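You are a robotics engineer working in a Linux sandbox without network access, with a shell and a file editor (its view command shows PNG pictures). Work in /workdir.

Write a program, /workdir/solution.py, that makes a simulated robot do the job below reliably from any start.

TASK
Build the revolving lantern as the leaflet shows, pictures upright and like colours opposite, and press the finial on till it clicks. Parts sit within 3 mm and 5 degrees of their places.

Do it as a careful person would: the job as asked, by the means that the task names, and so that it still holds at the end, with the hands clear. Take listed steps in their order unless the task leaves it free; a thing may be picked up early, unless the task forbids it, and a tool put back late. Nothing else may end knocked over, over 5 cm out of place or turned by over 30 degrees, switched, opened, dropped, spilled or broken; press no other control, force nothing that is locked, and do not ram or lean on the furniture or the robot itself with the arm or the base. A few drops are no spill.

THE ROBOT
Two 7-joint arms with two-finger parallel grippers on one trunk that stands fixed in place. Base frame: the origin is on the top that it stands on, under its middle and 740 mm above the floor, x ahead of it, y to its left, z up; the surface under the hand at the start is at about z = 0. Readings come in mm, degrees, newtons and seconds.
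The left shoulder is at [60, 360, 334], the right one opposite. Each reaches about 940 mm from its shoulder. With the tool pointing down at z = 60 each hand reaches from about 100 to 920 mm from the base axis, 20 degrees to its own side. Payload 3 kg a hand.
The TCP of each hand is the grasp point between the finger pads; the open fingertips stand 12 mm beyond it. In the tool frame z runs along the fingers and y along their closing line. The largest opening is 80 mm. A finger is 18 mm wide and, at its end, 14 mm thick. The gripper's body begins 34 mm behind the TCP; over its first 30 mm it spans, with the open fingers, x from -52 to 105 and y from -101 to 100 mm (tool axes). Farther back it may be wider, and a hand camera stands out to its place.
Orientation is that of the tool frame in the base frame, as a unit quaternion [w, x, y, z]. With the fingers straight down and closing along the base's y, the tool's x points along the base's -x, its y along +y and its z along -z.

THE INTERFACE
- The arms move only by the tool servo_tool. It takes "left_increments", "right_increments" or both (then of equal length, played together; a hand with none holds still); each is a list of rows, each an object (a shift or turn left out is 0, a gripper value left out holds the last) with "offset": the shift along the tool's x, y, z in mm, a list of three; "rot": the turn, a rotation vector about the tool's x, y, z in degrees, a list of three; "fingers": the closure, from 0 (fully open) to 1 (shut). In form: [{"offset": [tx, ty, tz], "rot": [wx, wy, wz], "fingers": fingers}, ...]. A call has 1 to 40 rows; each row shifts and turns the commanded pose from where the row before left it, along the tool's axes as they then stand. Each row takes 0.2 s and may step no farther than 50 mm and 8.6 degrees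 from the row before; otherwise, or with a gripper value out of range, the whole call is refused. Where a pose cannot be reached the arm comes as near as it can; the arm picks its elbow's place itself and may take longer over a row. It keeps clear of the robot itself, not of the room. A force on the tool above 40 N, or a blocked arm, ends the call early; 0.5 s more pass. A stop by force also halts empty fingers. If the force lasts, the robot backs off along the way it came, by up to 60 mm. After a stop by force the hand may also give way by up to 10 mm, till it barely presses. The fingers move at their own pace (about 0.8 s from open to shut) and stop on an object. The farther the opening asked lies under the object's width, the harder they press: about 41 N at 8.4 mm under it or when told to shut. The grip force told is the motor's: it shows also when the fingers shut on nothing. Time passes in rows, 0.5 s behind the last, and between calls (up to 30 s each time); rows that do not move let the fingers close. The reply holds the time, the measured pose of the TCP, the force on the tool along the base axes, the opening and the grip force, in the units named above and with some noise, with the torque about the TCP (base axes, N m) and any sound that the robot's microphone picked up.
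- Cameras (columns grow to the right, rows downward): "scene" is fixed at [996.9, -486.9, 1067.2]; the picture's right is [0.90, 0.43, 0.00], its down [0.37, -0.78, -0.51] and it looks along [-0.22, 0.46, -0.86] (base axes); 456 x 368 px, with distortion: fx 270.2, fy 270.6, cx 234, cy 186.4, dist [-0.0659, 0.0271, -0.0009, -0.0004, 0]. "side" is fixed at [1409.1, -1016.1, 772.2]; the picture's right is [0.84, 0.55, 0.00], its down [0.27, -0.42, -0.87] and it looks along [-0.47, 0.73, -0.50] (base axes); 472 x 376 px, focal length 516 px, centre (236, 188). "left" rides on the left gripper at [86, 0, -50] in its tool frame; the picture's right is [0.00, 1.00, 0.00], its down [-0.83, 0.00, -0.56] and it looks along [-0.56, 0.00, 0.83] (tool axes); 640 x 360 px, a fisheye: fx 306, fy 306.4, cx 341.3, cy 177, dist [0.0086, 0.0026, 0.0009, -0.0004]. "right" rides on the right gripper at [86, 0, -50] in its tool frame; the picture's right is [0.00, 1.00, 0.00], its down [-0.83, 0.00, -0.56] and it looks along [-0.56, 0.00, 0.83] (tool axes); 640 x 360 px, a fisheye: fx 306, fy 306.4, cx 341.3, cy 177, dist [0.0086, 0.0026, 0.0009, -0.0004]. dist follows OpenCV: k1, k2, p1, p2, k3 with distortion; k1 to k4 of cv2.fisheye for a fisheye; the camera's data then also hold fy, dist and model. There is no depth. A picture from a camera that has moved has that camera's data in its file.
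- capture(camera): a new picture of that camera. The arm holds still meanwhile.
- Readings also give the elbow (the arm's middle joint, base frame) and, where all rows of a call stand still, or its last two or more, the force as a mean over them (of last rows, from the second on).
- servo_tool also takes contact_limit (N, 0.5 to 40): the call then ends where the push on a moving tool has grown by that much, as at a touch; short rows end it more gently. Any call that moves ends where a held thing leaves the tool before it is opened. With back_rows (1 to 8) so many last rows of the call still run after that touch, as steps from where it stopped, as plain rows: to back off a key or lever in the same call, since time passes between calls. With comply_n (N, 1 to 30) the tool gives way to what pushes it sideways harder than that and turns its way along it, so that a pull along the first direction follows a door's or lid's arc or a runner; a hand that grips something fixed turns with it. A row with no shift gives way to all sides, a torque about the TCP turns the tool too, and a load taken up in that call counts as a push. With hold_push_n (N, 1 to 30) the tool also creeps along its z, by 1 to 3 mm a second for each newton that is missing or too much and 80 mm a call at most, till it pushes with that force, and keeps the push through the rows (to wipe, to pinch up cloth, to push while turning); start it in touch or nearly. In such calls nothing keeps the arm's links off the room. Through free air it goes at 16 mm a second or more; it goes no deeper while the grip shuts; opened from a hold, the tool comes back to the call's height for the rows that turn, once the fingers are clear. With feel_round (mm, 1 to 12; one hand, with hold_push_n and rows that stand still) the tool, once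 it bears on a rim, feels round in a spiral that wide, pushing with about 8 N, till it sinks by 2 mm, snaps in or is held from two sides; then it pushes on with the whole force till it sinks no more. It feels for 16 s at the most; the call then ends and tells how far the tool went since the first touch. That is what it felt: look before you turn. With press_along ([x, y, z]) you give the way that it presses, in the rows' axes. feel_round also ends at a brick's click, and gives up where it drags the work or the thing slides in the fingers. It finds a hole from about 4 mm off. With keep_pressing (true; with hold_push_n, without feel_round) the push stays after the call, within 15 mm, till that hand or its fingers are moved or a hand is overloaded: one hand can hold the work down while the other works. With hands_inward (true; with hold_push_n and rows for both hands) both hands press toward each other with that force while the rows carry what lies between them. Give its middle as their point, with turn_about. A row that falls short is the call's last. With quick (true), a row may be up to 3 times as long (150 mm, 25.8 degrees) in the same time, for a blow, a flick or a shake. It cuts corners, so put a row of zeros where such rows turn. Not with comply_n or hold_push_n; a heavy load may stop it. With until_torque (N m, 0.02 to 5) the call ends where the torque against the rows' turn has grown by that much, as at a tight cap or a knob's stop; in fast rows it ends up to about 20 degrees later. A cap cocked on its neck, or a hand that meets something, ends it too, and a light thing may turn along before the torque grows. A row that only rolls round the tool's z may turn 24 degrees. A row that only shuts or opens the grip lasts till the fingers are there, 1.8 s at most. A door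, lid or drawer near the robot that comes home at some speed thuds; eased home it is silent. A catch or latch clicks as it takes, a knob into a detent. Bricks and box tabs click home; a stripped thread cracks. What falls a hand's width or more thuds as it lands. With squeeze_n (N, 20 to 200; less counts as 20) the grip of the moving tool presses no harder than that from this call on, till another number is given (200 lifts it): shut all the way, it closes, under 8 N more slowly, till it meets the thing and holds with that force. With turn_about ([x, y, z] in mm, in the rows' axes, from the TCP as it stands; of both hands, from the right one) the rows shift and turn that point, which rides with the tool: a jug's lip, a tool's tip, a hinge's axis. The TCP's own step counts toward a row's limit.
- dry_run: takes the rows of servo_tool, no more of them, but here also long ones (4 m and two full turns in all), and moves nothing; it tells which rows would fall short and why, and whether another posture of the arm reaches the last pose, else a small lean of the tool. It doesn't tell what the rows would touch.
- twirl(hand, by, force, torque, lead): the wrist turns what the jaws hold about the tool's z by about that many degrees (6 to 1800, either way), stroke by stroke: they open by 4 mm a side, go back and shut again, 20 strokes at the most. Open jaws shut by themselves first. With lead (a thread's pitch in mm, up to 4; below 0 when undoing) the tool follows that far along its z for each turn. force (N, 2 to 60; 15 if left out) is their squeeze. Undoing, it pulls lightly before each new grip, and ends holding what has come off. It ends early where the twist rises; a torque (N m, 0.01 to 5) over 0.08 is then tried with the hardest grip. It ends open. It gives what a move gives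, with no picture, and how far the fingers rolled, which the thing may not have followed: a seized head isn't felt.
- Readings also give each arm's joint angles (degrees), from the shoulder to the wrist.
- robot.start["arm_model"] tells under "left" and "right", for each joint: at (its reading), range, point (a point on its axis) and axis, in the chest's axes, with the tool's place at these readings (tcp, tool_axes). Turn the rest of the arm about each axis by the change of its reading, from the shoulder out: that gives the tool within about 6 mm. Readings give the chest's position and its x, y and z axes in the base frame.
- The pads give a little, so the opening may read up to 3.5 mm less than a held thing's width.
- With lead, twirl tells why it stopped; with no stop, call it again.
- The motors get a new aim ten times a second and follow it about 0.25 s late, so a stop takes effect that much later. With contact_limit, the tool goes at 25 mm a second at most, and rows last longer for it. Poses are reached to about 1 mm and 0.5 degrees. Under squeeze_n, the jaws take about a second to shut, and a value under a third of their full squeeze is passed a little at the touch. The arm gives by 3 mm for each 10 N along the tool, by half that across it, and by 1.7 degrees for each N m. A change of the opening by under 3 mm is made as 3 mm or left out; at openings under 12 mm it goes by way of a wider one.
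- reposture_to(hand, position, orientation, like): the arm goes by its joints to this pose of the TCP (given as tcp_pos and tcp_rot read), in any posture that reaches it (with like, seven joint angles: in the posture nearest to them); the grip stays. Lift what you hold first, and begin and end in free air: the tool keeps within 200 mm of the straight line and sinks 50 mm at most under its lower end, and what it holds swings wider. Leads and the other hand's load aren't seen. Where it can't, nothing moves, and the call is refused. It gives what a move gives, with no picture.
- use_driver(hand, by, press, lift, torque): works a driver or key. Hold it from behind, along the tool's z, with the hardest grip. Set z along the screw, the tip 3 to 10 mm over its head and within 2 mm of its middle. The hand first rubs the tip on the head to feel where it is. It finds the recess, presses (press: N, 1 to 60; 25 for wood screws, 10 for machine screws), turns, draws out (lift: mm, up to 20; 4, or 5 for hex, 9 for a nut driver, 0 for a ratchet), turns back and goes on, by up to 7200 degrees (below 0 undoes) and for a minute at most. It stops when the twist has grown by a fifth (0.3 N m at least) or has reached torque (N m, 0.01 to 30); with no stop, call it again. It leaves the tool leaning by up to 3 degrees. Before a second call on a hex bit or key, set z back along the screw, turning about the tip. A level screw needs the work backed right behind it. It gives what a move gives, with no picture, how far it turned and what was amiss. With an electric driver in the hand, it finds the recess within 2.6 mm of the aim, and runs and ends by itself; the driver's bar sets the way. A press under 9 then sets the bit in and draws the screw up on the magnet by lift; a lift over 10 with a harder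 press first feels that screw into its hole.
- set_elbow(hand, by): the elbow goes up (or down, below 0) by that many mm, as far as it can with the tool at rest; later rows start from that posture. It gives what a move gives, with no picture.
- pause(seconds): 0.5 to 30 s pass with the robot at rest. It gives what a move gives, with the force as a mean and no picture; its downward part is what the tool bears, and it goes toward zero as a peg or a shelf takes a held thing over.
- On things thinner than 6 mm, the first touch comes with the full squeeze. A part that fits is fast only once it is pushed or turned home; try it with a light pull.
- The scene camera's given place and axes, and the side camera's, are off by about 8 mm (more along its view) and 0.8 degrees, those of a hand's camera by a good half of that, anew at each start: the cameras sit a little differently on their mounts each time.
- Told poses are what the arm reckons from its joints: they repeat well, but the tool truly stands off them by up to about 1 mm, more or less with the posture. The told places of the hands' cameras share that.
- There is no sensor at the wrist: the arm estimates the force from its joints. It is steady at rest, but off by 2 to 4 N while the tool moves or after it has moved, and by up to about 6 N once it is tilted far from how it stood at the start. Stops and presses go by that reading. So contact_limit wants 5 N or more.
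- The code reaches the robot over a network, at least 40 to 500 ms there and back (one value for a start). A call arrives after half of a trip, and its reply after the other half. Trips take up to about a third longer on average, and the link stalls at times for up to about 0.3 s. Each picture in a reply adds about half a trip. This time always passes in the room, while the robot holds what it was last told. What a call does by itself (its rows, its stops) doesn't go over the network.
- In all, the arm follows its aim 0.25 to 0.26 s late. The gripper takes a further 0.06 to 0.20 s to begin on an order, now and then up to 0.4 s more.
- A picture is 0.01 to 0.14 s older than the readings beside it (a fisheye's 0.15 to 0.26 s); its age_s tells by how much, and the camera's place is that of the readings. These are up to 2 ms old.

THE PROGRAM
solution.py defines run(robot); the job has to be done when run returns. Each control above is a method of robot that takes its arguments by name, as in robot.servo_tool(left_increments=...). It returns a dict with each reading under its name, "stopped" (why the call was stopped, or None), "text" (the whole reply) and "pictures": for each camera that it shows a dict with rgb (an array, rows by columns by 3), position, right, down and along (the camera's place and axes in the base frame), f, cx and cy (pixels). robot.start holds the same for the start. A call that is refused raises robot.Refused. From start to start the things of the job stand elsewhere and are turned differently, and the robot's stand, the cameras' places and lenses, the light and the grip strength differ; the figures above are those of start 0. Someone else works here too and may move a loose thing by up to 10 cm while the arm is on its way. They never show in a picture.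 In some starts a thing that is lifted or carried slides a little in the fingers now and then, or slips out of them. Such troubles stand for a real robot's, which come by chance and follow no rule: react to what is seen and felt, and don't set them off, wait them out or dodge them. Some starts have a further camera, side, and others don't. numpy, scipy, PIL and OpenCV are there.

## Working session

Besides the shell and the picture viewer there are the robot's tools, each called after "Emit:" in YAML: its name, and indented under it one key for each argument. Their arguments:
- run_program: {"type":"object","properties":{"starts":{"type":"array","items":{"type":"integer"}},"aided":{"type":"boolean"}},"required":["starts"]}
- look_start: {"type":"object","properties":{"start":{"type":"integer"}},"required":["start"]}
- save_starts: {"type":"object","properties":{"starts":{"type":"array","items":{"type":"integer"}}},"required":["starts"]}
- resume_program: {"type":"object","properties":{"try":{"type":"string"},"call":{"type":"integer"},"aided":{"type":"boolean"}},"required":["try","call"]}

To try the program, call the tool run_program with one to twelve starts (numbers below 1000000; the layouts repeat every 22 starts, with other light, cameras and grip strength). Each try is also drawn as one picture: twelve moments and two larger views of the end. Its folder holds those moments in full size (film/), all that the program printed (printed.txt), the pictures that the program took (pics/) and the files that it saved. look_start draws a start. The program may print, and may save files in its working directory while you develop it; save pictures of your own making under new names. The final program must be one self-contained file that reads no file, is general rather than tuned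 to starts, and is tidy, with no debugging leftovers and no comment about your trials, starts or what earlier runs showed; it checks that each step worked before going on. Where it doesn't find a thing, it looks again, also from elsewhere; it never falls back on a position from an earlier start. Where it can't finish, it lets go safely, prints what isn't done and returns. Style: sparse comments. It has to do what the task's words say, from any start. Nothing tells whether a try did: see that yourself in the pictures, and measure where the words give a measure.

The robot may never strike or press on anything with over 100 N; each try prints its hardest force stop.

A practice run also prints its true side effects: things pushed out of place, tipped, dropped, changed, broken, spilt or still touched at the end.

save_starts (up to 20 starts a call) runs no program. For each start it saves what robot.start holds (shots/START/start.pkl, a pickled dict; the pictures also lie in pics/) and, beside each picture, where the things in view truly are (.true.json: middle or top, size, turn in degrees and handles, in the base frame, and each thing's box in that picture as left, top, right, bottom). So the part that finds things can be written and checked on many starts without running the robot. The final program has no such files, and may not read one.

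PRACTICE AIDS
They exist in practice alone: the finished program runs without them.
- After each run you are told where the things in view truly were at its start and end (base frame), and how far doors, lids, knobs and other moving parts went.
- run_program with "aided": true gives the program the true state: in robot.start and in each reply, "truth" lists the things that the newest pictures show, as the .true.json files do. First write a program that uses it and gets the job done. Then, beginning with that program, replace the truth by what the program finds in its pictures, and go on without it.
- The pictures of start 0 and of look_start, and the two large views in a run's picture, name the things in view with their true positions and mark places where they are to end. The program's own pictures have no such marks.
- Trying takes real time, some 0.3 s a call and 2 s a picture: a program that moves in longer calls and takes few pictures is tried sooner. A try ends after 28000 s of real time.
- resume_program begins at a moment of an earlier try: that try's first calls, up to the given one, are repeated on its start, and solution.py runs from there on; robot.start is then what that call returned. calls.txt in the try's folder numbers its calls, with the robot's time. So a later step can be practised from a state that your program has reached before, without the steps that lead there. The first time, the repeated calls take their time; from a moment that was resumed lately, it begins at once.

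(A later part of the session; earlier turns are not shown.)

```bash
cd /workdir; cat src/g_scene.py src/h_plan.py src/i_body.py
```

```text
# ---------------------------------------------------------------- the scene

LYING_FINIAL = pose(pitch=109) @ pose(*-middle_of('finial'))
FINIAL_REST = pose(z=10.4) @ LYING_FINIAL
ON_TABLE, ANYHOW = [6, 6, 0, 0, 0, 6], [4, 4, 4, 6, 6, 6]
# How far a part that rests somewhere may be off its assumed pose (shifts, then turns).
PLAY = {'frame': [6, 6, 3, 5, 5, 6], 'light': [6, 6, 0, 0, 0, 0], 'drum': [6, 6, 0, 0, 0, 0],
        'finial': [6, 6, 0, 0, 15, 20], 'post': [.3, .3, 0, 1, 1, 1], 'spindle': [.3, .3, 0, 1, 1, 0],
        'panel': [1.5, .8, 0, 2, 0, .7], 'leaflet': [10, 20, 0, 0, 0, 2]}
# Where a measurement from close by starts: what holds parts may have turned, and panels lean in their slots.
STARTS = {'panel': [pose(y=y, roll=lean) for y, lean in grid((0, -4, 4), (0, -2.5, 2.5, -5, 5))],
          'finial': [pose(x, y, 0, *turn) @ LYING_FINIAL for x, y in [(0, 0), *circle(5, 4)]
                     for turn in [(0, -109), *grid(range(0, 360, 45), (0, -17))]],
          **dict.fromkeys(('panel stand', 'post stand', 'base'),
                          [pose(y=y, yaw=turn) for y, turn in ((0, 0), (0, -6), (0, 6), (-4, 0), (4, 0))])}
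LOOSE = ('base', 'frame', 'roof', 'post stand', 'panel stand', 'drum', 'light', 'finial')
SEATS = {'post stand': {'spindle': pose(-80, 0, 6), **{f'post#{i}': pose(x, 0, 7) for i, x in enumerate(POST_SLOTS)}},
         'panel stand': {f'panel#{i}': pose(0, y, 8) for i, y in enumerate(PANEL_SLOTS)}}
TABLE = box(1500, 1500, -50, 0)
FOUND, FALLEN = .25, .15
# Spots (x, z) in the right half of each picture that are dark only when it is upright.
PICTURES = {'pink': [(15, 20), (20, 20), (25, 20), (17, 41), (21, 44), (25, 46)],
            'yellow': [(3, 74), (2.5, 78), (7, 69), (21, 69), (2, 50)]}


class Scene:
    """The poses of all known things by name, what each stands in or is built on, and which are at a slant."""

    def __init__(self):
        self.poses, self.carriers, self.fallen, self.yellow = {}, {}, set(), set()

    def copy(self):
        scene = Scene()
        scene.poses, scene.carriers = dict(self.poses), dict(self.carriers)
        return scene

    def riders(self, name):
        return [rider for rider, carrier in self.carriers.items() if carrier == name]

    def solids(self, but=()):
        return [s for name, T in self.poses.items() if name not in but for s in solids_of(name, T)]

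    def move(self, name, T):
        if name not in self.poses:
            for rider, seat in SEATS.get(name, {}).items():
                self.poses[rider], self.carriers[rider] = seat, name
        change = T @ inv(self.poses.get(name, np.eye(4)))
        self.poses.update({rider: change @ self.poses[rider] for rider in self.riders(name)})
        self.poses[name] = T

    def straighten(self):
        """Parts lean loosely in their stands; for planning they count as upright."""
        for stand, seats in SEATS.items():
            self.poses.update({name: self.poses[stand] @ seats[name] for name in self.riders(stand)})

    def measure(self, name, views, start=None, reaches=(8, 4, 2)):
        kind, T = kind_of(name), self.poses[name] if start is None else start
        pivot, play = footing(kind, T) if kind == 'finial' else T, PLAY.get(kind, ON_TABLE)
        if name in self.fallen:
            # One picture hardly tells height from distance.
            pivot, play = footing(kind, T), ANYHOW if len(views) > 1 else [4, 4, .7, 1.5, 1.5, 6]
        views = [v for v in views if np.linalg.norm(v.project(T[:3, 3]) - v.centre) < 400]
        if not views:
            return T, 0.
        return fit(views, LOOKS[kind], T, play, self.solids([name]), pivot, reaches)

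    def pinpoint(self, name, views, start):
        offsets = STARTS.get(kind_of(name), [np.eye(4)])
        start = footing(name, start) if name == 'finial' else start
        return max((self.measure(name, views, start @ offset) for offset in offsets), key=lambda f: f[1])

    def find_leaflets(self, views):
        found = [self.measure('leaflet', views, T @ pose(yaw=facing), (12, 6, 3))
                 for _, T in Maps(views, [], (440, 720)).find('leaflet', 8) for facing in (0, 180)]
        kept = []
        for T, share in sorted(found, key=lambda f: -f[1]):
            if share > .42 and all(abs(T[1, 3] - other[1, 3]) > 420 for other in kept):
                kept.append(T)
        self.poses.update({f'leaflet#{i}': T for i, T in enumerate(kept)})
        return len(kept)

    def find(self, kind, views, maps):
        """Puts a loose part where it fits best, apart from the other things; tells whether it was found."""
        best, others = (0., None), self.solids([kind] + self.riders(kind))
        for score, T in maps.find(kind, 6 if kind == 'finial' else 2):
            if score < .4 or clearances(others, np.r_[T[:2, 3], 9, 9][None])[0] < -3:
                continue
            starts = {'frame': [T @ pose(z=12), T], 'finial': [T @ FINIAL_REST, T @ pose(8, yaw=180) @ FINIAL_REST]}
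            for start in starts.get(kind, [T]):
                trial = self.copy()
                trial.move(kind, start)
                found, share = trial.measure(kind, views)
                best = max(best, (share * score, found), key=lambda b: b[0])
        if best[0] > FOUND:
            self.note(kind, best[1])
        return best[0] > FOUND

    def find_fallen(self, name, views, maps):
        """Puts a part where it fits best at any slant and height; tells whether it was found."""
        kind, others, best = kind_of(name), self.solids([name]), (FALLEN, None)
        perched = [found for floor in (20, 136) if kind in ('drum', 'roof', 'frame') for found in maps.find(kind, 1, floor)]
        for score, T in maps.find_fallen(kind, TINTS[kind]) + perched:
            T, share = fit(views, LOOKS[kind], T, ANYHOW, others, footing(kind, T))
            if score * share > best[0] and clearances(others + [TABLE], cover(solids_of(kind, T))).min() > -6:
                best = score * share, T
        if best[1] is None:
            return False
        T = best[1]
        if kind in ('post', 'frame') and T[2, 2] < 0:
            T = upended(kind, T)
        # It is turned about its axis, as far as it looks the same, till its y is level and its x points down.
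        turn = np.degrees(np.arctan2(-T[2, 1], -T[2, 0]))
        if kind in ('light', 'spindle', 'finial') or kind == 'post' and T[2, 2] < .9:
            T = T @ pose(yaw=turn)
        self.note(name, T, slanted=kind != 'finial')
        return True

    def find_panel(self, name, views, maps):
        """The same for a panel; its picture tells which edge is the top."""
        tint, others, middle = 'yellow' if name in self.yellow else 'pink', self.solids([name]), middle_of('panel')
        known = [apply(T, middle) for other, T in self.poses.items() if kind_of(other) == 'panel' and other != name]
        guesses = [*maps.find_panels(tint), *(T for _, T in maps.find_fallen('panel', tint, 6))]
        found = [fit(views, LOOKS['panel'], T, ANYHOW, others, footing('panel', T)) for T in guesses]
        found = [(share, T) for T, share in found if share > .5 and apply(T, middle)[2] > -4
                 and all(np.linalg.norm(apply(T, middle) - other) > 18 for other in known)]
        if not found:
            return False
        T = max(found, key=lambda f: f[0])[1]

        def darkness(T):
            total = 0
            for v in views:
                towards = unit(v.eye - apply(T, middle)) @ T[:3, 1]
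                face = moved(T, 2 * np.sign(towards) * T[:3, 1])
                marks = apply(face, [(s * x, 0, z) for x, z in PICTURES[tint] for s in (-1, 1)])
                ground = np.median(v.colours(apply(face, grid(range(-36, 37, 12), [0], range(10, 100, 11))))[:, 1])
                total += towards**2 * ramp(v.colours(marks)[:, 1] / ground, .8, .4)[v.sees(marks, others)].sum()
            return total

        log('   PICTURE', round(darkness(T), 2), round(darkness(upended('panel', T)), 2), max(f[0] for f in found))  #DEV
        self.note(name, max(T, upended('panel', T), key=darkness), slanted=True)
        return True

    def note(self, name, T, carrier=None, slanted=False):
        self.move(name, T)
        self.carriers.pop(name, None)
        self.fallen.discard(name)
        if carrier:
            self.carriers[name] = carrier
        if slanted:
            self.fallen.add(name)

    def yellowness(self, panel, views):
        points, solids = apply(self.poses[panel], grid(range(-36, 37, 6), (-2, 2), range(30, 101, 5))), self.solids()
        rgb = np.vstack([v.colours(points)[v.sees(points, solids, 1)] for v in views])
        return np.median(np.log((rgb[:, 1] + .02) / (rgb[:, 2] + .02)))


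# ---------------------------------------------------------------- planning

SWIVELS = np.arange(-60, 61, 15.)
FINGER_BALLS = 12


def cover(solids, radius=8.):
    """Balls that fill the given solids."""
    balls = []
    for s in solids:
        r = min(radius, max(s.half.min(), 4))
        inner = np.maximum(s.half - r, 0)
        points = grid(*(np.linspace(-h, h, int(np.ceil(h / 9)) + 1) for h in inner))
        if s.form != 'box':
            points[:, :2] *= np.minimum(1, inner[0] / (np.hypot(*points[:, :2].T) + 1e-9))[:, None]
        balls.append(np.c_[apply(s.pose, points), np.full(len(points), r)])
    return np.vstack(balls)


def upward(tool):
    """The steepest way up along the pads."""
    return unit(UP - tool[..., 2:3, 1] * tool[..., :3, 1])


def rate(arm, poses, rise, ways, gap, solids, now):
    """How well the arm rises from each tool pose and goes from it along each of the ways, and its joints when risen.

    The score is 0 where the arm falls short or touches a solid."""
    scores, starts = np.zeros(len(poses)), np.zeros((len(poses), 7))
    ways = np.array([np.broadcast_to(way, (len(poses), 3)) for way in [rise * upward(poses), *ways]])
    steps = (np.linalg.norm(ways, axis=2).max(1) // 25).astype(int) + 1
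    index, room = np.flatnonzero((np.abs(poses[:, 2, 1]) < .8) & arm.may_reach(poses)), np.full(len(poses), 30.)
    for way, t in [(ways[0], 0)] + [(way, (i + 1) / n) for way, n in zip(ways, steps) for i in range(n)]:
        gaps = clearances(solids, placed_balls(moved(poses[index], t * way[index]), arm.hand_balls(gap)), 15)
        body = np.where(gaps[:, :FINGER_BALLS].min(1) > .5, gaps[:, FINGER_BALLS:].min(1), 0)
        room[index] = np.minimum(room[index], 2 * body)
        index = index[room[index] > 0]
    if not len(index):
        return scores, starts
    index, swivel = np.repeat(index, len(SWIVELS)), np.tile(SWIVELS, len(index))
    room, joints = room[index], arm.solve(poses[index], swivel)[None]
    for leg in range(len(ways) + 1):
        if leg:
            goals = moved(poses[index], ways[leg - 1, index])
            joints = np.concatenate([joints, arm.follow(joints[0], goals, steps[leg - 1])[None]])
        keep = ~np.isnan(joints[leg, :, 0])
        if keep.any():
            room[keep] = np.minimum(room[keep], clearances(solids, arm.balls(joints[leg, keep]), 30).min(1))
        keep &= room > 0
        if not keep.any():
            return scores, starts
        index, swivel, room, joints = index[keep], swivel[keep], room[keep], joints[:, keep]
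    bend = -np.degrees(joints[:, :, 3].max(0))
    ease = np.exp(-np.abs(swivel) / 250 - np.abs(joints[1] - now).max(1) / 25) * (.4 + .6 * ramp(bend, 35, 60))
    score = (1 - np.exp(-(room / 8)**1.6)) * ease
    order = np.argsort(score)
    scores[index[order]], starts[index[order]] = score[order], joints[1, order]
    return scores, starts


def waypoints(arm, start, goal, count=900):
    """Joint poses above and around the way from start to goal, the nearer ones first."""
    random, spread = np.random.default_rng(0), np.linspace(0, 1, count)[:, None]
    vias = start + random.choice([0, .25, .5, .75, 1], (count, 1), p=[.27, .14, .18, .14, .27]) * (goal - start)
    vias = np.clip(vias + random.normal(0, [.3, .3, .3, .4, .7, .7, .7], (count, 7)) * spread, arm.low, arm.high)
    aside = random.normal([-.3, 0, 0], [.4, .4, 0], (count, 3)) * random.choice([0, 1, 1], (count, 1))
    rise = random.uniform(20, np.minimum(60 + 900 * spread, 300))
    vias = arm.follow(vias, moved(arm.frames(vias)[:, 7], rise * (UP + aside)), 4)
    return vias[~np.isnan(vias[:, 0])]


def route(arm, start, goal, tool_balls, solids, margin):
    """Joint poses that lead from start to goal in straight legs, clear of the solids; None if none do."""
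    ends = np.array([start, goal])
    end_tcp = arm.frames(ends)[:, 7, :3, 3]
    end_room = clearances(solids, arm.balls(ends, tool_balls), 40).min(1)

    def free(q):
        # The margin is less near the two ends, where things may be close.
        away = np.linalg.norm(arm.frames(q)[:, 7, None, :3, 3] - end_tcp, axis=2)
        near = np.minimum(away / 8 + np.maximum(end_room, 0), away / 2 + end_room) - 2
        return clearances(solids, arm.balls(q, tool_balls), margin + 1).min(1) > np.minimum(margin, near.min(1))

    def clear(a, b):
        q = np.linspace(a, b, int(np.abs(a - b).max() / .03) + 6)
        return free(q[2::5]).all() and free(q).all()

    def shortened(way):
        if len(way) < 3:
            return way
        k = next(k for k in range(len(way) - 1, 0, -1) if k == 1 or clear(way[0], way[k]))
        return way[:1] + shortened(way[k:])

    if clear(start, goal):
        return [start, goal]
    # Two trees of ways grow from the ends till they share a pose.
    vias, trees = waypoints(arm, start, goal), ([[start]], [[goal]])
    for via in vias[free(vias)][:250]:
        for tree in trees:
            nearest = sorted(tree[1:], key=lambda way: np.linalg.norm(way[-1] - via) + len(way) / 4)[:2]
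            for way in tree[:1] + nearest:
                if clear(way[-1], via):
                    tree.append(way + [via])
                    break
        if all(tree[-1][-1] is via for tree in trees):
            return shortened(trees[0][-1] + trees[1][-1][-2::-1])
    return None


# ---------------------------------------------------------------- moving and looking

Load = namedtuple('Load', 'name in_hand start carrier origin')
# Tool poses (point, heading, tilt, spin) from which the right hand looks the table over; the left mirrors them.
SURVEY = (((700, -200, 390), 0, 0, -100), ((600, -330, 400), 0, -15, 180), ((720, -480, 380), 0, 0, 90),
          ((720, -160, 380), 10, 5, 100), ((790, -110, 340), 15, 25, 15), ((790, -430, 340), 0, 25, 0))
PARKING = ((520, -470, 440), 0, 0, 90)


class Body:
    """The robot with what it knows of its surroundings."""

    def __init__(self, robot):
        self.robot, self.state = robot, robot.start
        self.arms = {hand: Arm(hand, self.state['chest position']) for hand in HANDS}
        self.scene, self.clutter = Scene(), []
        self.loads, self.aims, self.clicked = dict.fromkeys(HANDS), {}, False
        self.mounts = {hand: np.eye(4) for hand in HANDS}
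        self.greys = {hand: np.full(3, 128.) for hand in HANDS}

    def call(self, control, **arguments):
        try:
            self.state = getattr(self.robot, control)(**arguments)
        except self.robot.Refused as refusal:
            raise Refusal(f'a move was refused: {refusal}')
        self.clicked |= any(sound in str(self.state.get('heard')) for sound in ('snap', 'click'))
        return self.state['stopped']

    def tool(self, hand):
        T = moved(np.eye(4), self.state[hand + '_tcp_pos'])
        T[:3, :3] = Rotation.from_quat(np.roll(self.state[hand + '_tcp_rot'], -1)).as_matrix()
        return T

    def joints(self, hand):
        return self.arms[hand].from_readings(self.state[hand + '_joint angles'])

    def gap(self, hand):
        return self.state[hand + '_finger_gap']

    def force(self, hand):
        return np.array(self.state[hand + '_ft_force'], float)

    def held(self, hand):
        return self.tool(hand) @ self.loads[hand].in_hand

    def obstacles(self, but=(), scene=None):
        return (scene or self.scene).solids(but) + self.clutter + [TABLE, box(200, 900, 0, 130, 245)]

    def bulk(self, hand, q, margin=0., tool_balls=((0, -55, -50, 75), (0, 55, -50, 75), (50, 0, -60, 75))):
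        """Solids that cover an arm and its hand."""
        balls = self.arms[hand].balls(q, tool_balls).reshape(-1, 4)
        return [ball(r + margin, 0)._replace(pose=pose(x, y, z)) for x, y, z, r in balls]

    def glide(self, hand, T, speed=150., gap=None, **options):
        """Moves the tool straight to T; with a contact limit, only till it touches."""
        change = inv(self.tool(hand)) @ T
        shift, turn = change[:3, 3], rotvec(change[:3, :3])
        n = int(max(np.linalg.norm(shift) / (.2 * speed), np.linalg.norm(turn) / 6)) + 1
        rows = [{'offset': (shift @ twist(np.r_[0, 0, 0, turn * i / n])[:3, :3] / n).tolist(), 'rot': (turn / n).tolist()}
                for i in range(n)]
        if gap is not None:
            rows[0]['fingers'] = 1 - gap / 80
        for i in range(0, len(rows), 40):
            stopped = self.call('servo_tool', **{hand + '_increments': rows[i:i + 40]}, **options)
            if stopped and 'contact_limit' not in options:
                raise Failed(f'the {hand} arm was stopped: {stopped}')
            if stopped:
                return stopped

    def nudge(self, hand, shift, speed=150., **options):
        return self.glide(hand, moved(self.tool(hand), shift), speed, **options)

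    def fingers(self, hand, gap, **options):
        self.call('servo_tool', **{hand + '_increments': [{'fingers': 1 - gap / 80}]}, **options)

    def travel(self, hand, goal):
        """Takes the arm to the joint pose by a clear way."""
        arm, load, other = self.arms[hand], self.loads[hand], OTHER[hand]
        balls = arm.hand_balls(self.gap(hand))
        if load:
            # It may slide down in the fingers.
            shapes = [solids_of(load.name, moved(load.in_hand, -sag * self.tool(hand)[2, :3])) for sag in (0, 14)]
            balls = np.vstack([balls, *map(cover, shapes)])
        solids, self.aims[hand] = self.obstacles() + self.bulk(other, self.joints(other)), goal
        if self.loads[other]:
            solids += solids_of(self.loads[other].name, self.held(other))
        for margin in (25, 12, 4):
            legs = route(arm, self.joints(hand), goal, balls, solids, margin)
            if legs:
                break
        else:
            raise NoWay(f'the {hand} arm finds no clear way')
        log('ROUTE', hand, margin, len(legs) - 1)  #DEV
        # Given a long leg at once, the robot would choose a way of its own.
        for a, b in zip(legs, legs[1:]):
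            for q in np.linspace(a, b, int(np.abs(b - a).max()) + 2)[1:]:
                self.swing(hand, q)

    def swing(self, hand, q, halvings=3):
        """Goes straight to a joint pose; a way that is refused as a whole is taken in halves."""
        T = self.arms[hand].frames(q)[0, 7]
        try:
            stopped = self.call('reposture_to', hand=hand, position=T[:3, 3].tolist(), like=self.arms[hand].to_readings(q),
                                orientation=np.roll(Rotation.from_matrix(T[:3, :3]).as_quat(), 1).tolist())
        except Refusal:
            log('NOTE refused', halvings)  #DEV
            if not halvings:
                raise
            self.swing(hand, (self.joints(hand) + q) / 2, halvings - 1)
            return self.swing(hand, q, halvings - 1)
        if stopped:
            raise Failed(f'the {hand} arm was stopped on its way: {stopped}')

    def posture(self, hand, point, heading, tilt, spin):
        s = self.arms[hand].side
        T = tool_pose(np.multiply(point, [1, s, 1]), heading * s, tilt, spin * s)
        return self.arms[hand].solve(T[None], np.zeros(1))[0]

    def park(self, hand):
        q = self.posture(hand, *PARKING)
        if np.abs(q - self.joints(hand)).max() > .1:
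            try:
                self.travel(hand, q)
            except NoWay:
                self.travel(OTHER[hand], self.posture(OTHER[hand], *PARKING))
                self.travel(hand, q)

    def approach(self, hand, goal):
        """Travels once the other arm is out of the way."""
        self.park(OTHER[hand])
        self.travel(hand, goal)

    def look(self, hand, past_load=True, settle=True):
        if settle:
            self.call('pause', seconds=.5)
        view = View(self.robot.capture(camera=hand)['pictures'][hand], hand, self.tool(hand), self.gap(hand))
        view.pose = view.told @ self.mounts[hand]
        self.greys[hand] = view.balance(self.greys[hand])
        if past_load and self.loads[hand]:
            view.fingers += solids_of(self.loads[hand].name, self.held(hand))
        return view

    def survey(self):
        views = []
        for hand in HANDS:
            for viewpoint in SURVEY:
                self.approach(hand, self.posture(hand, *viewpoint))
                views.append(self.look(hand))
        return views

    def get_bearings(self):
        """Rises clear of the table, looks it over, sets the cameras' mounts right and finds all parts."""
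        for hand in HANDS:
            self.nudge(hand, UP * max(0, 420 - self.tool(hand)[2, 3]), 220, gap=80)
        self.scene.poses['unknown'] = pose()
        self.park('right')
        views = self.survey()
        del self.scene.poses['unknown']
        self.mounts = calibrate(views)
        for v in views:
            v.pose = v.told @ self.mounts[v.hand]
        self.scene.find_leaflets(views)
        for kind in LOOSE:
            if kind in ('base', 'finial'):
                maps = Maps(views, self.scene.solids(), y_range=(-680, 640))
            if not self.scene.find(kind, views, maps):
                raise Failed(f'the {kind} is nowhere to be seen')
        self.clutter = Maps(views, self.scene.solids(), (500, 920), (-560, 560)).clutter()
        return views
```

```bash
cd /workdir; cat src/j_build.py
```

```text
# ---------------------------------------------------------------- how each part is handled

def grips(tips, tilts, along=(0,), aside=(0,)):
    """Grips from above that bring the fingertips down to the given height."""
    return np.array([tool_pose((x, y, tips + 12 * np.cos(np.radians(t)) + 9 * abs(np.sin(np.radians(t)))), 0, t)
                     for t, x, y in grid(tilts, along, aside)])


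def turns(count):
    return np.array([pose(yaw=a) for a in np.arange(count) * 360 / count])


def lying_grip(yaw, tilt):
    """A grip on the lying finial from any side."""
    middle = pose(6.6 * abs(np.sin(np.radians(yaw))), yaw=yaw)
    back = (1.5 + 9 * abs(np.sin(np.radians(tilt))) - 9.5) / np.cos(np.radians(tilt)) + 12
    return inv(FINIAL_REST) @ middle @ tool_pose((0, 0, 9.5), 0, tilt) @ pose(z=-back)


# turns: how often a grip repeats around the part; width: between the pads; opening: on the way to it;
# entry: length of the way into its seat; support: what it is built on; seats: its places there.
Handling = namedtuple('Handling', 'grips turns width opening entry support seats')
ROUND = 24
HANDLING = {
    'light': Handling(grips(6.5, range(-50, 51, 10)), ROUND, 40, 56, 4, 'base', [pose(z=18)]),
    'spindle': Handling(grips(58, range(-30, 31, 5)), ROUND, 6, 26, 12, 'light', [pose(z=6)]),
    'drum': Handling(grips(57, range(-40, 41, 10)), ROUND, 14, 34, 54, 'light', [pose(z=33)]),
    'post': Handling(grips(98, range(-50, 51, 5)), 4, 16, 30, 11, 'base', [pose(x, y, 7) for x, y in CORNERS]),
    'panel': Handling(grips(88, range(-30, 31, 5), (-25, 0, 25)), 2, 4, 15, 121, 'base', turns(4) @ pose(0, 53, 18)),
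    'frame': Handling(grips(1.5, range(-30, 31, 10), aside=(-53.15, 53.15)), 4, 33.5, 52, 11, 'base', [pose(z=128)]),
    'roof': Handling(grips(37, range(-50, 51, 10)), 4, 26, 46, 8, 'frame', [pose(z=4)]),
    'finial': Handling(np.array([tool_pose((0, 0, 13), 0, s * t) @ pose(z=-6) for t in range(65, 86, 5)
                                 for s in (-1, 1)]), ROUND, 21, 42, 8, 'roof', [pose(z=53)]),
}
LYING_SIDES = np.vstack([grid(grid((0, 180), range(-30, 31, 15)).sum(1), range(-40, 41, 10)),
                         grid((90, 270), range(-30, 31, 10))])
LYING_GRIPS = np.array([lying_grip(*side) for side in LYING_SIDES])
HOVER = 60.
MEETING = np.array([500., 0., 480.])
# Where to try next if a part stands on the rim of its seat.
PECKS = np.vstack([[(0, 0), (0, 0)], circle(1.3, 4)[[0, 2, 1, 3]], circle(2.3, 8)[[1, 5, 3, 7, 0, 4, 2, 6]]])

# Tool poses whose camera looks at the origin from all sides, and the boxes by which a hand hides things.
LOOKOUTS = np.array([pose(yaw=side) @ tool_pose(apply(pose(pitch=rise), (-far, 0, 0)), pan, 90 - rise, 180) @ inv(CAMERA)
                     for side, rise, far, pan in grid(range(0, 360, 15), (20, 30, 40, 50), (270, 340, 420), (-30, 0, 30))])
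PALM = [box(30, 101, -115, -34), box(35, 22, -95, -42, 75)]

# slant: how the open jaws stand against the part as it will lie between them.
Grasp = namedtuple('Grasp', 'hand name grip start slant opening', defaults=(np.eye(4), None))


def level(T):
    return pose(*T[:3, 3], yaw_of(T))


def swung(tool, point):
    """The tool turned about the wrist till it is at a point close by."""
    shift = point - tool[:3, 3]
    return moved(tool, shift) @ twist(np.r_[0, 0, 0, np.degrees(np.cross(UP, shift @ tool[:3, :3])) / TOOL_LENGTH])


def facing(seat, T, count):
    """The seat turned about its axis as near to T as the part's symmetry allows."""
    yaw = yaw_of(inv(seat) @ T)
    return seat @ pose(yaw=yaw if count == ROUND else np.round(yaw * count / 360) * 360 / count)


def refit(views, shape, T, others, pivot, tight, wide, rises=(0,)):
    """A pose near T or, if that fits clearly better, one farther off, higher or lower; and its share."""
    near = fit(views, shape, T, tight, others, pivot, (5, 3, 2))
    reaches = (14, 7, 4, 2) if len(rises) == 1 else (7, 4, 2)
    far = max((fit(views, shape, moved(T, rise * UP), wide, others, pivot, reaches) for rise in rises), key=lambda f: f[1])
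    return far if far[1] > near[1] + .11 * (tight != wide) else near


# ---------------------------------------------------------------- picking and placing

class Hands(Body):
    def call(self, control, **arguments):
        stopped = super().call(control, **arguments)
        for hand, load in self.loads.items():
            if load and self.gap(hand) < .55 * HANDLING[kind_of(load.name)].width:
                self.scene.poses[load.name], self.loads[hand] = self.held(hand), None
                raise Missing(load.name, 'slipped out of the fingers')
        return stopped

    def locate(self, hand, name):
        """Measures a part from close by, with the stand that it is in; tells whether it is about as it was."""
        scene, view = self.scene, self.look(hand)
        whole, before = scene.carriers.get(name, name), scene.poses[name]
        T, share = scene.pinpoint(whole, [view], scene.poses[whole])
        if share < (.65 if name == 'finial' else .35):
            raise Missing(whole)
        scene.move(whole, T)
        change = inv(before) @ scene.poses[name]
        if np.linalg.norm(change[:3, 3]) > 9 or lean_of(change) > 12:
            return False
        if whole != name:
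            start = T @ SEATS[whole][name] if whole in SEATS else scene.poses[name]
            T, share = scene.pinpoint(name, [view], start)
            if share < .35 and kind_of(name) == 'panel':
                raise Missing(name)
            # Wood hardly shows against the wood of its stand.
            scene.move(name, T if share > .3 else start)
        return True

    def grasp(self, grasp):
        hand, name, grip, start, _, opening = grasp
        h = HANDLING[kind_of(name)]
        self.fingers(hand, opening or h.opening)
        self.approach(hand, start)
        if not self.locate(hand, name):
            raise Failed(f'the {kind_of(name)} has been shifted')
        T = self.scene.poses[name]
        goal, leaning = T @ grip, self.scene.carriers.get(name) == 'panel stand'
        if leaning:
            slot = self.scene.poses['panel stand'] @ SEATS['panel stand'][name]
            T = slot @ pose((inv(slot) @ T)[0, 3])
            goal = swung(T @ grip, goal[:3, 3])
        self.glide(hand, moved(goal, 28 * upward(goal)), 60)
        self.glide(hand, goal, 25, contact_limit=8)
        if np.linalg.norm((self.tool(hand) - goal)[:3, 3]) > 2.5:
            if leaning:
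                # A finger that has landed on a neighbour tips it aside.
                self.fingers(hand, h.opening + 14)
            raise Missing(name, 'could not be reached')
        if leaning:
            self.glide(hand, T @ grip, 20)
            self.scene.poses[name] = T
        self.fingers(hand, 0)
        if not .55 * h.width < self.gap(hand) < h.width + (12 if name == 'finial' or name in self.scene.fallen else 3):
            raise Missing(name, 'was missed')

    def pick(self, grasp):
        hand, name = grasp.hand, grasp.name
        self.grasp(grasp)
        T, carrier = self.scene.poses.pop(name), self.scene.carriers.pop(name, None)
        in_hand, way = grasp.slant @ inv(self.tool(hand)) @ T, upward(self.tool(hand))
        in_hand[1, 3] = (grasp.slant @ inv(grasp.grip))[1, 3]
        origin = level(inv(self.scene.poses[carrier]) @ T) if carrier else T
        self.loads[hand], self.clicked = Load(name, in_hand, grasp.start, carrier, origin), False
        self.nudge(hand, 25 * way, 30)
        deep = name in self.scene.fallen or np.linalg.norm((T - self.scene.poses['base'])[:2, 3]) < 80
        self.nudge(hand, 35 * way + max(HANDLING[kind_of(name)].entry - 35, 0) * deep * UP, 80)

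    def release(self, hand, T, carrier=None):
        """Lets go of the part, which then is at T, and rises."""
        name, self.loads[hand] = self.loads[hand].name, None
        self.scene.note(name, T, carrier, slanted=name in self.scene.fallen and not carrier)
        self.fingers(hand, HANDLING[kind_of(name)].opening)
        self.nudge(hand, 45 * UP, 60)

    def ease_off(self, hand):
        """The spindle may spring out of the light as the jaws open, so the palm holds it down and leaves it slowly."""
        self.nudge(hand, -2.5 * UP, 50, gap=14)
        self.call('pause', seconds=1)
        self.nudge(hand, 7 * UP, 2)

    def set_down(self, hand, T):
        """Lowers the part from over T till it rests on the table."""
        goal = T @ inv(self.loads[hand].in_hand)
        self.glide(hand, moved(goal, 12 * UP), 50)
        self.glide(hand, moved(goal, -5 * UP), 12, contact_limit=5)
        self.release(hand, T)

    def post_witness(self, hand, seat):
        """Brings the other hand's camera to where it shows the held part and its seat from the side, if it can."""
        other, tool, kind = OTHER[hand], self.tool(hand), kind_of(self.loads[hand].name)
        now = self.joints(hand)[None]
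        seated = self.arms[hand].follow(now, moved(tool, (seat - self.held(hand))[:3, 3])[None], 6)
        busy = self.bulk(hand, np.vstack([now, seated[~np.isnan(seated[:, 0])]]), 25)
        middle = tool[:3, 3] * [1, 1, .5]
        tools = moved(LOOKOUTS, middle)
        tools = tools[(tools[:, 0, 3] > 450) & ((tools[:, 1, 3] - middle[1]) * self.arms[other].side < 0)]
        scores, starts = rate(self.arms[other], tools, 0, [], self.gap(other), self.obstacles() + busy, self.joints(other))
        screens = self.scene.solids() + placed(tool, PALM + finger_boxes(self.gap(hand)))
        targets = [cover(solids_of(kind, self.held(hand)))[:, :3], apply(pose(*seat[:2, 3], 20), np.c_[circle(70), [0] * 12])]
        for k in np.flatnonzero(scores):
            eye = (tools[k] @ CAMERA)[:3, 3]
            shown = [np.mean(cast(screens, eye, unit(p - eye)).min(0) > np.linalg.norm(p - eye, axis=1)) for p in targets]
            scores[k] *= np.prod(shown) * (.2 + abs(unit(middle - eye) @ tool[:3, 1])) * 300 / np.linalg.norm(middle - eye)
        for k in np.argsort(-scores)[:min(3, (scores > .05).sum())]:
            log('NOTE witness', round(scores[k], 2), (tools[k] @ CAMERA)[:3, 3] - middle)  #DEV
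            try:
                self.travel(other, starts[k])
                return [other]
            except NoWay:
                continue
        return []

    def watch(self, hands, support, but=(), first=False):
        """Pictures from the hands that agree on where the lantern or a stand is; this is measured anew."""
        scene, views = self.scene, [self.look(hand, past_load=False, settle=hand == hands[0]) for hand in hands]
        whole = scene.carriers.get(support, support)
        firm = [whole] + [n for n in scene.riders(whole) if kind_of(n) in ('post', 'frame') and n not in but]
        firm = ['roof'] if support == 'roof' else firm
        scene.move(whole, moved(scene.poses[whole], -first * scene.poses[whole][2, 3] * UP))
        start, wide = scene.poses[firm[0]], [6, 6, 1.5, .2, .2, 6]
        shape = [s for n in firm for s in placed(inv(start) @ scene.poses[n], LOOKS[kind_of(n)])]
        others, load = scene.solids(firm), self.loads[hands[0]]
        others += solids_of(load.name, self.held(hands[0])) if load else []
        for view in views[1:]:
            view.fingers, view.slack = view.fingers + views[0].fingers + placed(views[0].tool, PALM), .6
        found, share = refit(views, shape, start, others, start, wide if first else [.5, .5, .4, .1, .1, .3], wide)
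        if first and share < .3:
            raise Missing(whole)
        scene.move(whole, level(found) @ inv(start) @ scene.poses[whole])
        for view in views[1:]:
            view.slack = 0.
            seen, share = fit([view], shape, found, [1.5, 1.5, 1.5, .15, .15, .15], others, reaches=(5, 3, 2))
            if share > .3:
                view.pose = found @ inv(seen) @ view.pose
        return views

    def measure_load(self, hand, views):
        """The held part may have slid in the fingers."""
        load = self.loads[hand]
        T, _ = refit(views, LOOKS[kind_of(load.name)], self.held(hand), self.scene.solids(), self.tool(hand),
                     [.7, .4, .7, .15, .7, .15], [2.5, .4, 2.5, .15, 4, .15], range(-24, 13, 4))
        if np.abs(T - self.held(hand))[:3, 3].max() > 3: log('NOTE slid', (T - self.held(hand))[:3, 3].round(1))  #DEV
        self.loads[hand] = load._replace(in_hand=inv(self.tool(hand)) @ T)
        return solids_of(load.name, T)

    def sight(self, hands, support, first=False):
        """Measures what the held part goes on and, in the same pictures, the part itself."""
        scene, views = self.scene, self.watch(hands, support, first=first)
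        load = self.measure_load(hands[0], views)
        if first and support in ('light', 'frame'):
            scene.poses[support] = fit(views, SHAPES[support], scene.poses[support], [.7, .7, .3, 0, 0, .5],
                                       scene.solids([support]) + load, reaches=(4, 2))[0]

    def insert(self, hand, support, seat):
        """Brings the held part from over its seat down into it, lets go and checks it."""
        name, whole = self.loads[hand].name, self.scene.carriers.get(support, support)
        h, hands = HANDLING[kind_of(name)], [hand] + self.post_witness(hand, self.scene.poses[support] @ seat)

        def goal(rise, aside=(0, 0)):
            T = facing(level(self.scene.poses[support]) @ seat, self.held(hand), h.turns)
            return moved(T @ inv(self.loads[hand].in_hand), [*aside, rise])

        def short():
            return (self.tool(hand) - goal(0))[2, 3]

        def entered():
            return short() < .85 * h.entry - 1

        self.sight(hands, support, first=True)
        self.glide(hand, goal(h.entry + 9), 40)
        self.sight(hands, support)
        pushes = 0
        for attempt, aside in enumerate(PECKS):
            aside = aside * (not entered())
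            self.glide(hand, goal(min(short(), h.entry) + 3, aside), 15)
            # It is to bear lightly on its seat: a light part may bounce out if it is dropped the last bit.
            if self.glide(hand, goal(-2, aside), 15, contact_limit=7):
                self.nudge(hand, -1.5 * UP, 10)
            self.sight(hands, support)
            log('   SHORT', name, short(), (self.tool(hand) - goal(0))[:2, 3])  #DEV
            if entered() and name == 'finial':
                self.press(hand)
                pushes += 2
            elif entered() and 1.8 < short() < 12 and name != 'spindle':
                self.nudge(hand, -(short() + 8) * UP, 10, contact_limit=12)
                self.sight(hands, support)
                pushes += 1
                log('   PUSHED', name, short(), (self.tool(hand) - goal(0))[:2, 3])  #DEV
            strained = attempt < 2 and np.linalg.norm((self.tool(hand) - goal(0))[:2, 3]) > 2
            if self.clicked if name == 'finial' else short() < 2.4 and not strained:
                T = goal(0) @ self.loads[hand].in_hand
                if support == 'light' and name == 'spindle' and inv(self.loads[hand].in_hand)[2, 3] < 51:
                    self.ease_off(hand)
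                self.release(hand, T, whole)
                return self.check(name, self.watch(hands, support, [name]))
            if pushes > 3:
                break
        raise Failed(f'the {kind_of(name)} does not go into its place')

    def press(self, hand):
        """Presses the held part down, harder and harder, till it clicks; then takes the load off."""
        depth = 0
        while not self.clicked and depth < 24:
            if self.nudge(hand, -3 * UP, 10, contact_limit=40):
                return
            depth += 3
            log('NOTE press', self.force(hand)[2], self.clicked)  #DEV
        self.nudge(hand, max(depth - 2, 0) * UP, 20)

    def put_back(self, hand):
        load = self.loads[hand]
        self.approach(hand, load.start)
        if load.carrier:
            self.insert(hand, load.carrier, load.origin)
        else:
            self.set_down(hand, load.origin)

    def check(self, name, views):
        """Looks whether a part that was let go sits in its place; if it does not, it counts as loose again."""
        kind, seat, others = kind_of(name), self.scene.poses[name], self.scene.solids([name])
        T, share = refit(views, LOOKS[kind], seat, others, seat, [1, 1, .5, .5, .5, 1], [4, 4, 1.5, 3, 3, 4], (1, 5, 9, 13))
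        off = inv(seat) @ T
        log('   CHECK', round(share, 2), off[:3, 3], lean_of(off))  #DEV
        if share < .25:
            self.scene.note(name, seat)
            raise Missing(name, 'does not show in its place')
        if kind != 'finial' and (max(np.hypot(*off[:2, 3]), off[2, 3]) > 3 or lean_of(off) > 5):
            T, _ = fit(views, LOOKS[kind], T, [4, 4, 4, 10, 10, 6], others, footing(kind, T), (8, 8, 4, 2))
            self.scene.note(name, T, slanted=True)
            raise Failed(f'the {kind} does not sit right')

    def seek(self, name, hand):
        """Finds a thing anew: looks from where the hand is, then from the best points of the survey."""
        kind, scene, last = kind_of(name), self.scene, self.scene.poses[name][:3, 3]
        others = scene.solids([name] + scene.riders(name))
        scene.fallen.discard(name)

        def remoteness(lookout):
            eye = apply(inv(self.arms[lookout[0]].frames(lookout[1])[0, 7] @ CAMERA), last)
            return np.linalg.norm(eye)**3 / eye[2]**2

        def around(span, solids):
            return Maps(views, solids, (max(last[0] - span, 460), min(max(last[0], 600) + span, 960)),
                        (last[1] - span, last[1] + span))

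        views = [self.look(hand)]
        for hand, q in sorted([(h, self.posture(h, *v)) for h in HANDS for v in SURVEY], key=remoteness)[:6]:
            self.approach(hand, q)
            views.append(self.look(hand))
            if len(views) > 2 and (self.find_seated(name, views)
                                   or kind in PROBES and scene.find(kind, views, around(50 * len(views), others))):
                return
        find = scene.find_panel if kind == 'panel' else scene.find_fallen
        if kind in TINTS and find(name, views, around(220, others + self.clutter)):
            return
        T, share = scene.pinpoint(name, views, scene.poses[name])
        if share < .45 or kind in TINTS:
            raise Lost(f'the {kind} is nowhere to be seen')
        scene.move(name, T)

    def find_seated(self, name, views):
        """Tells whether a part shows in one of the places where it may belong."""
        kind, scene, best = kind_of(name), self.scene, (.72 if name == 'spindle' else .45, None, None, None)
        for support, seat in self.vacancies(name):
            seat = level(scene.poses[support]) @ seat
            T, share = scene.pinpoint(name, views, seat)
            best = max(best, (share, T, seat, support), key=lambda b: b[0])
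        _, T, seat, support = best
        if support in SEATS:
            scene.note(name, T, support)
        elif support == 'roof' and not self.clicked:
            scene.note(name, T)
        elif support:
            scene.note(name, facing(seat, T, HANDLING[kind].turns), 'base')
            self.check(name, views)
        return bool(support)

    def vacancies(self, name):
        """The free places for a part in the lantern and in the stands, as (support, seat on it)."""
        scene, h = self.scene, HANDLING.get(kind_of(name))
        places = [(stand, seats[name]) for stand, seats in SEATS.items() if name in seats]
        if h and scene.carriers.get(h.support, h.support) == 'base':
            places += [(h.support, seat) for seat in h.seats]

        def spoils(other, support, seat):
            apart = np.linalg.norm((scene.poses[support] @ seat - scene.poses[other])[:3, 3])
            if kind_of(name) == 'panel' and support == 'base' == scene.carriers.get(other):
                return apart < 20 or (apart > 90) != ((name in scene.yellow) == (other in scene.yellow))
            return apart < 20 and other not in scene.fallen

        others = [other for other in scene.poses if kind_of(other) == kind_of(name) and other != name]
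        return [place for place in places if not any(spoils(other, *place) for other in others)]
```

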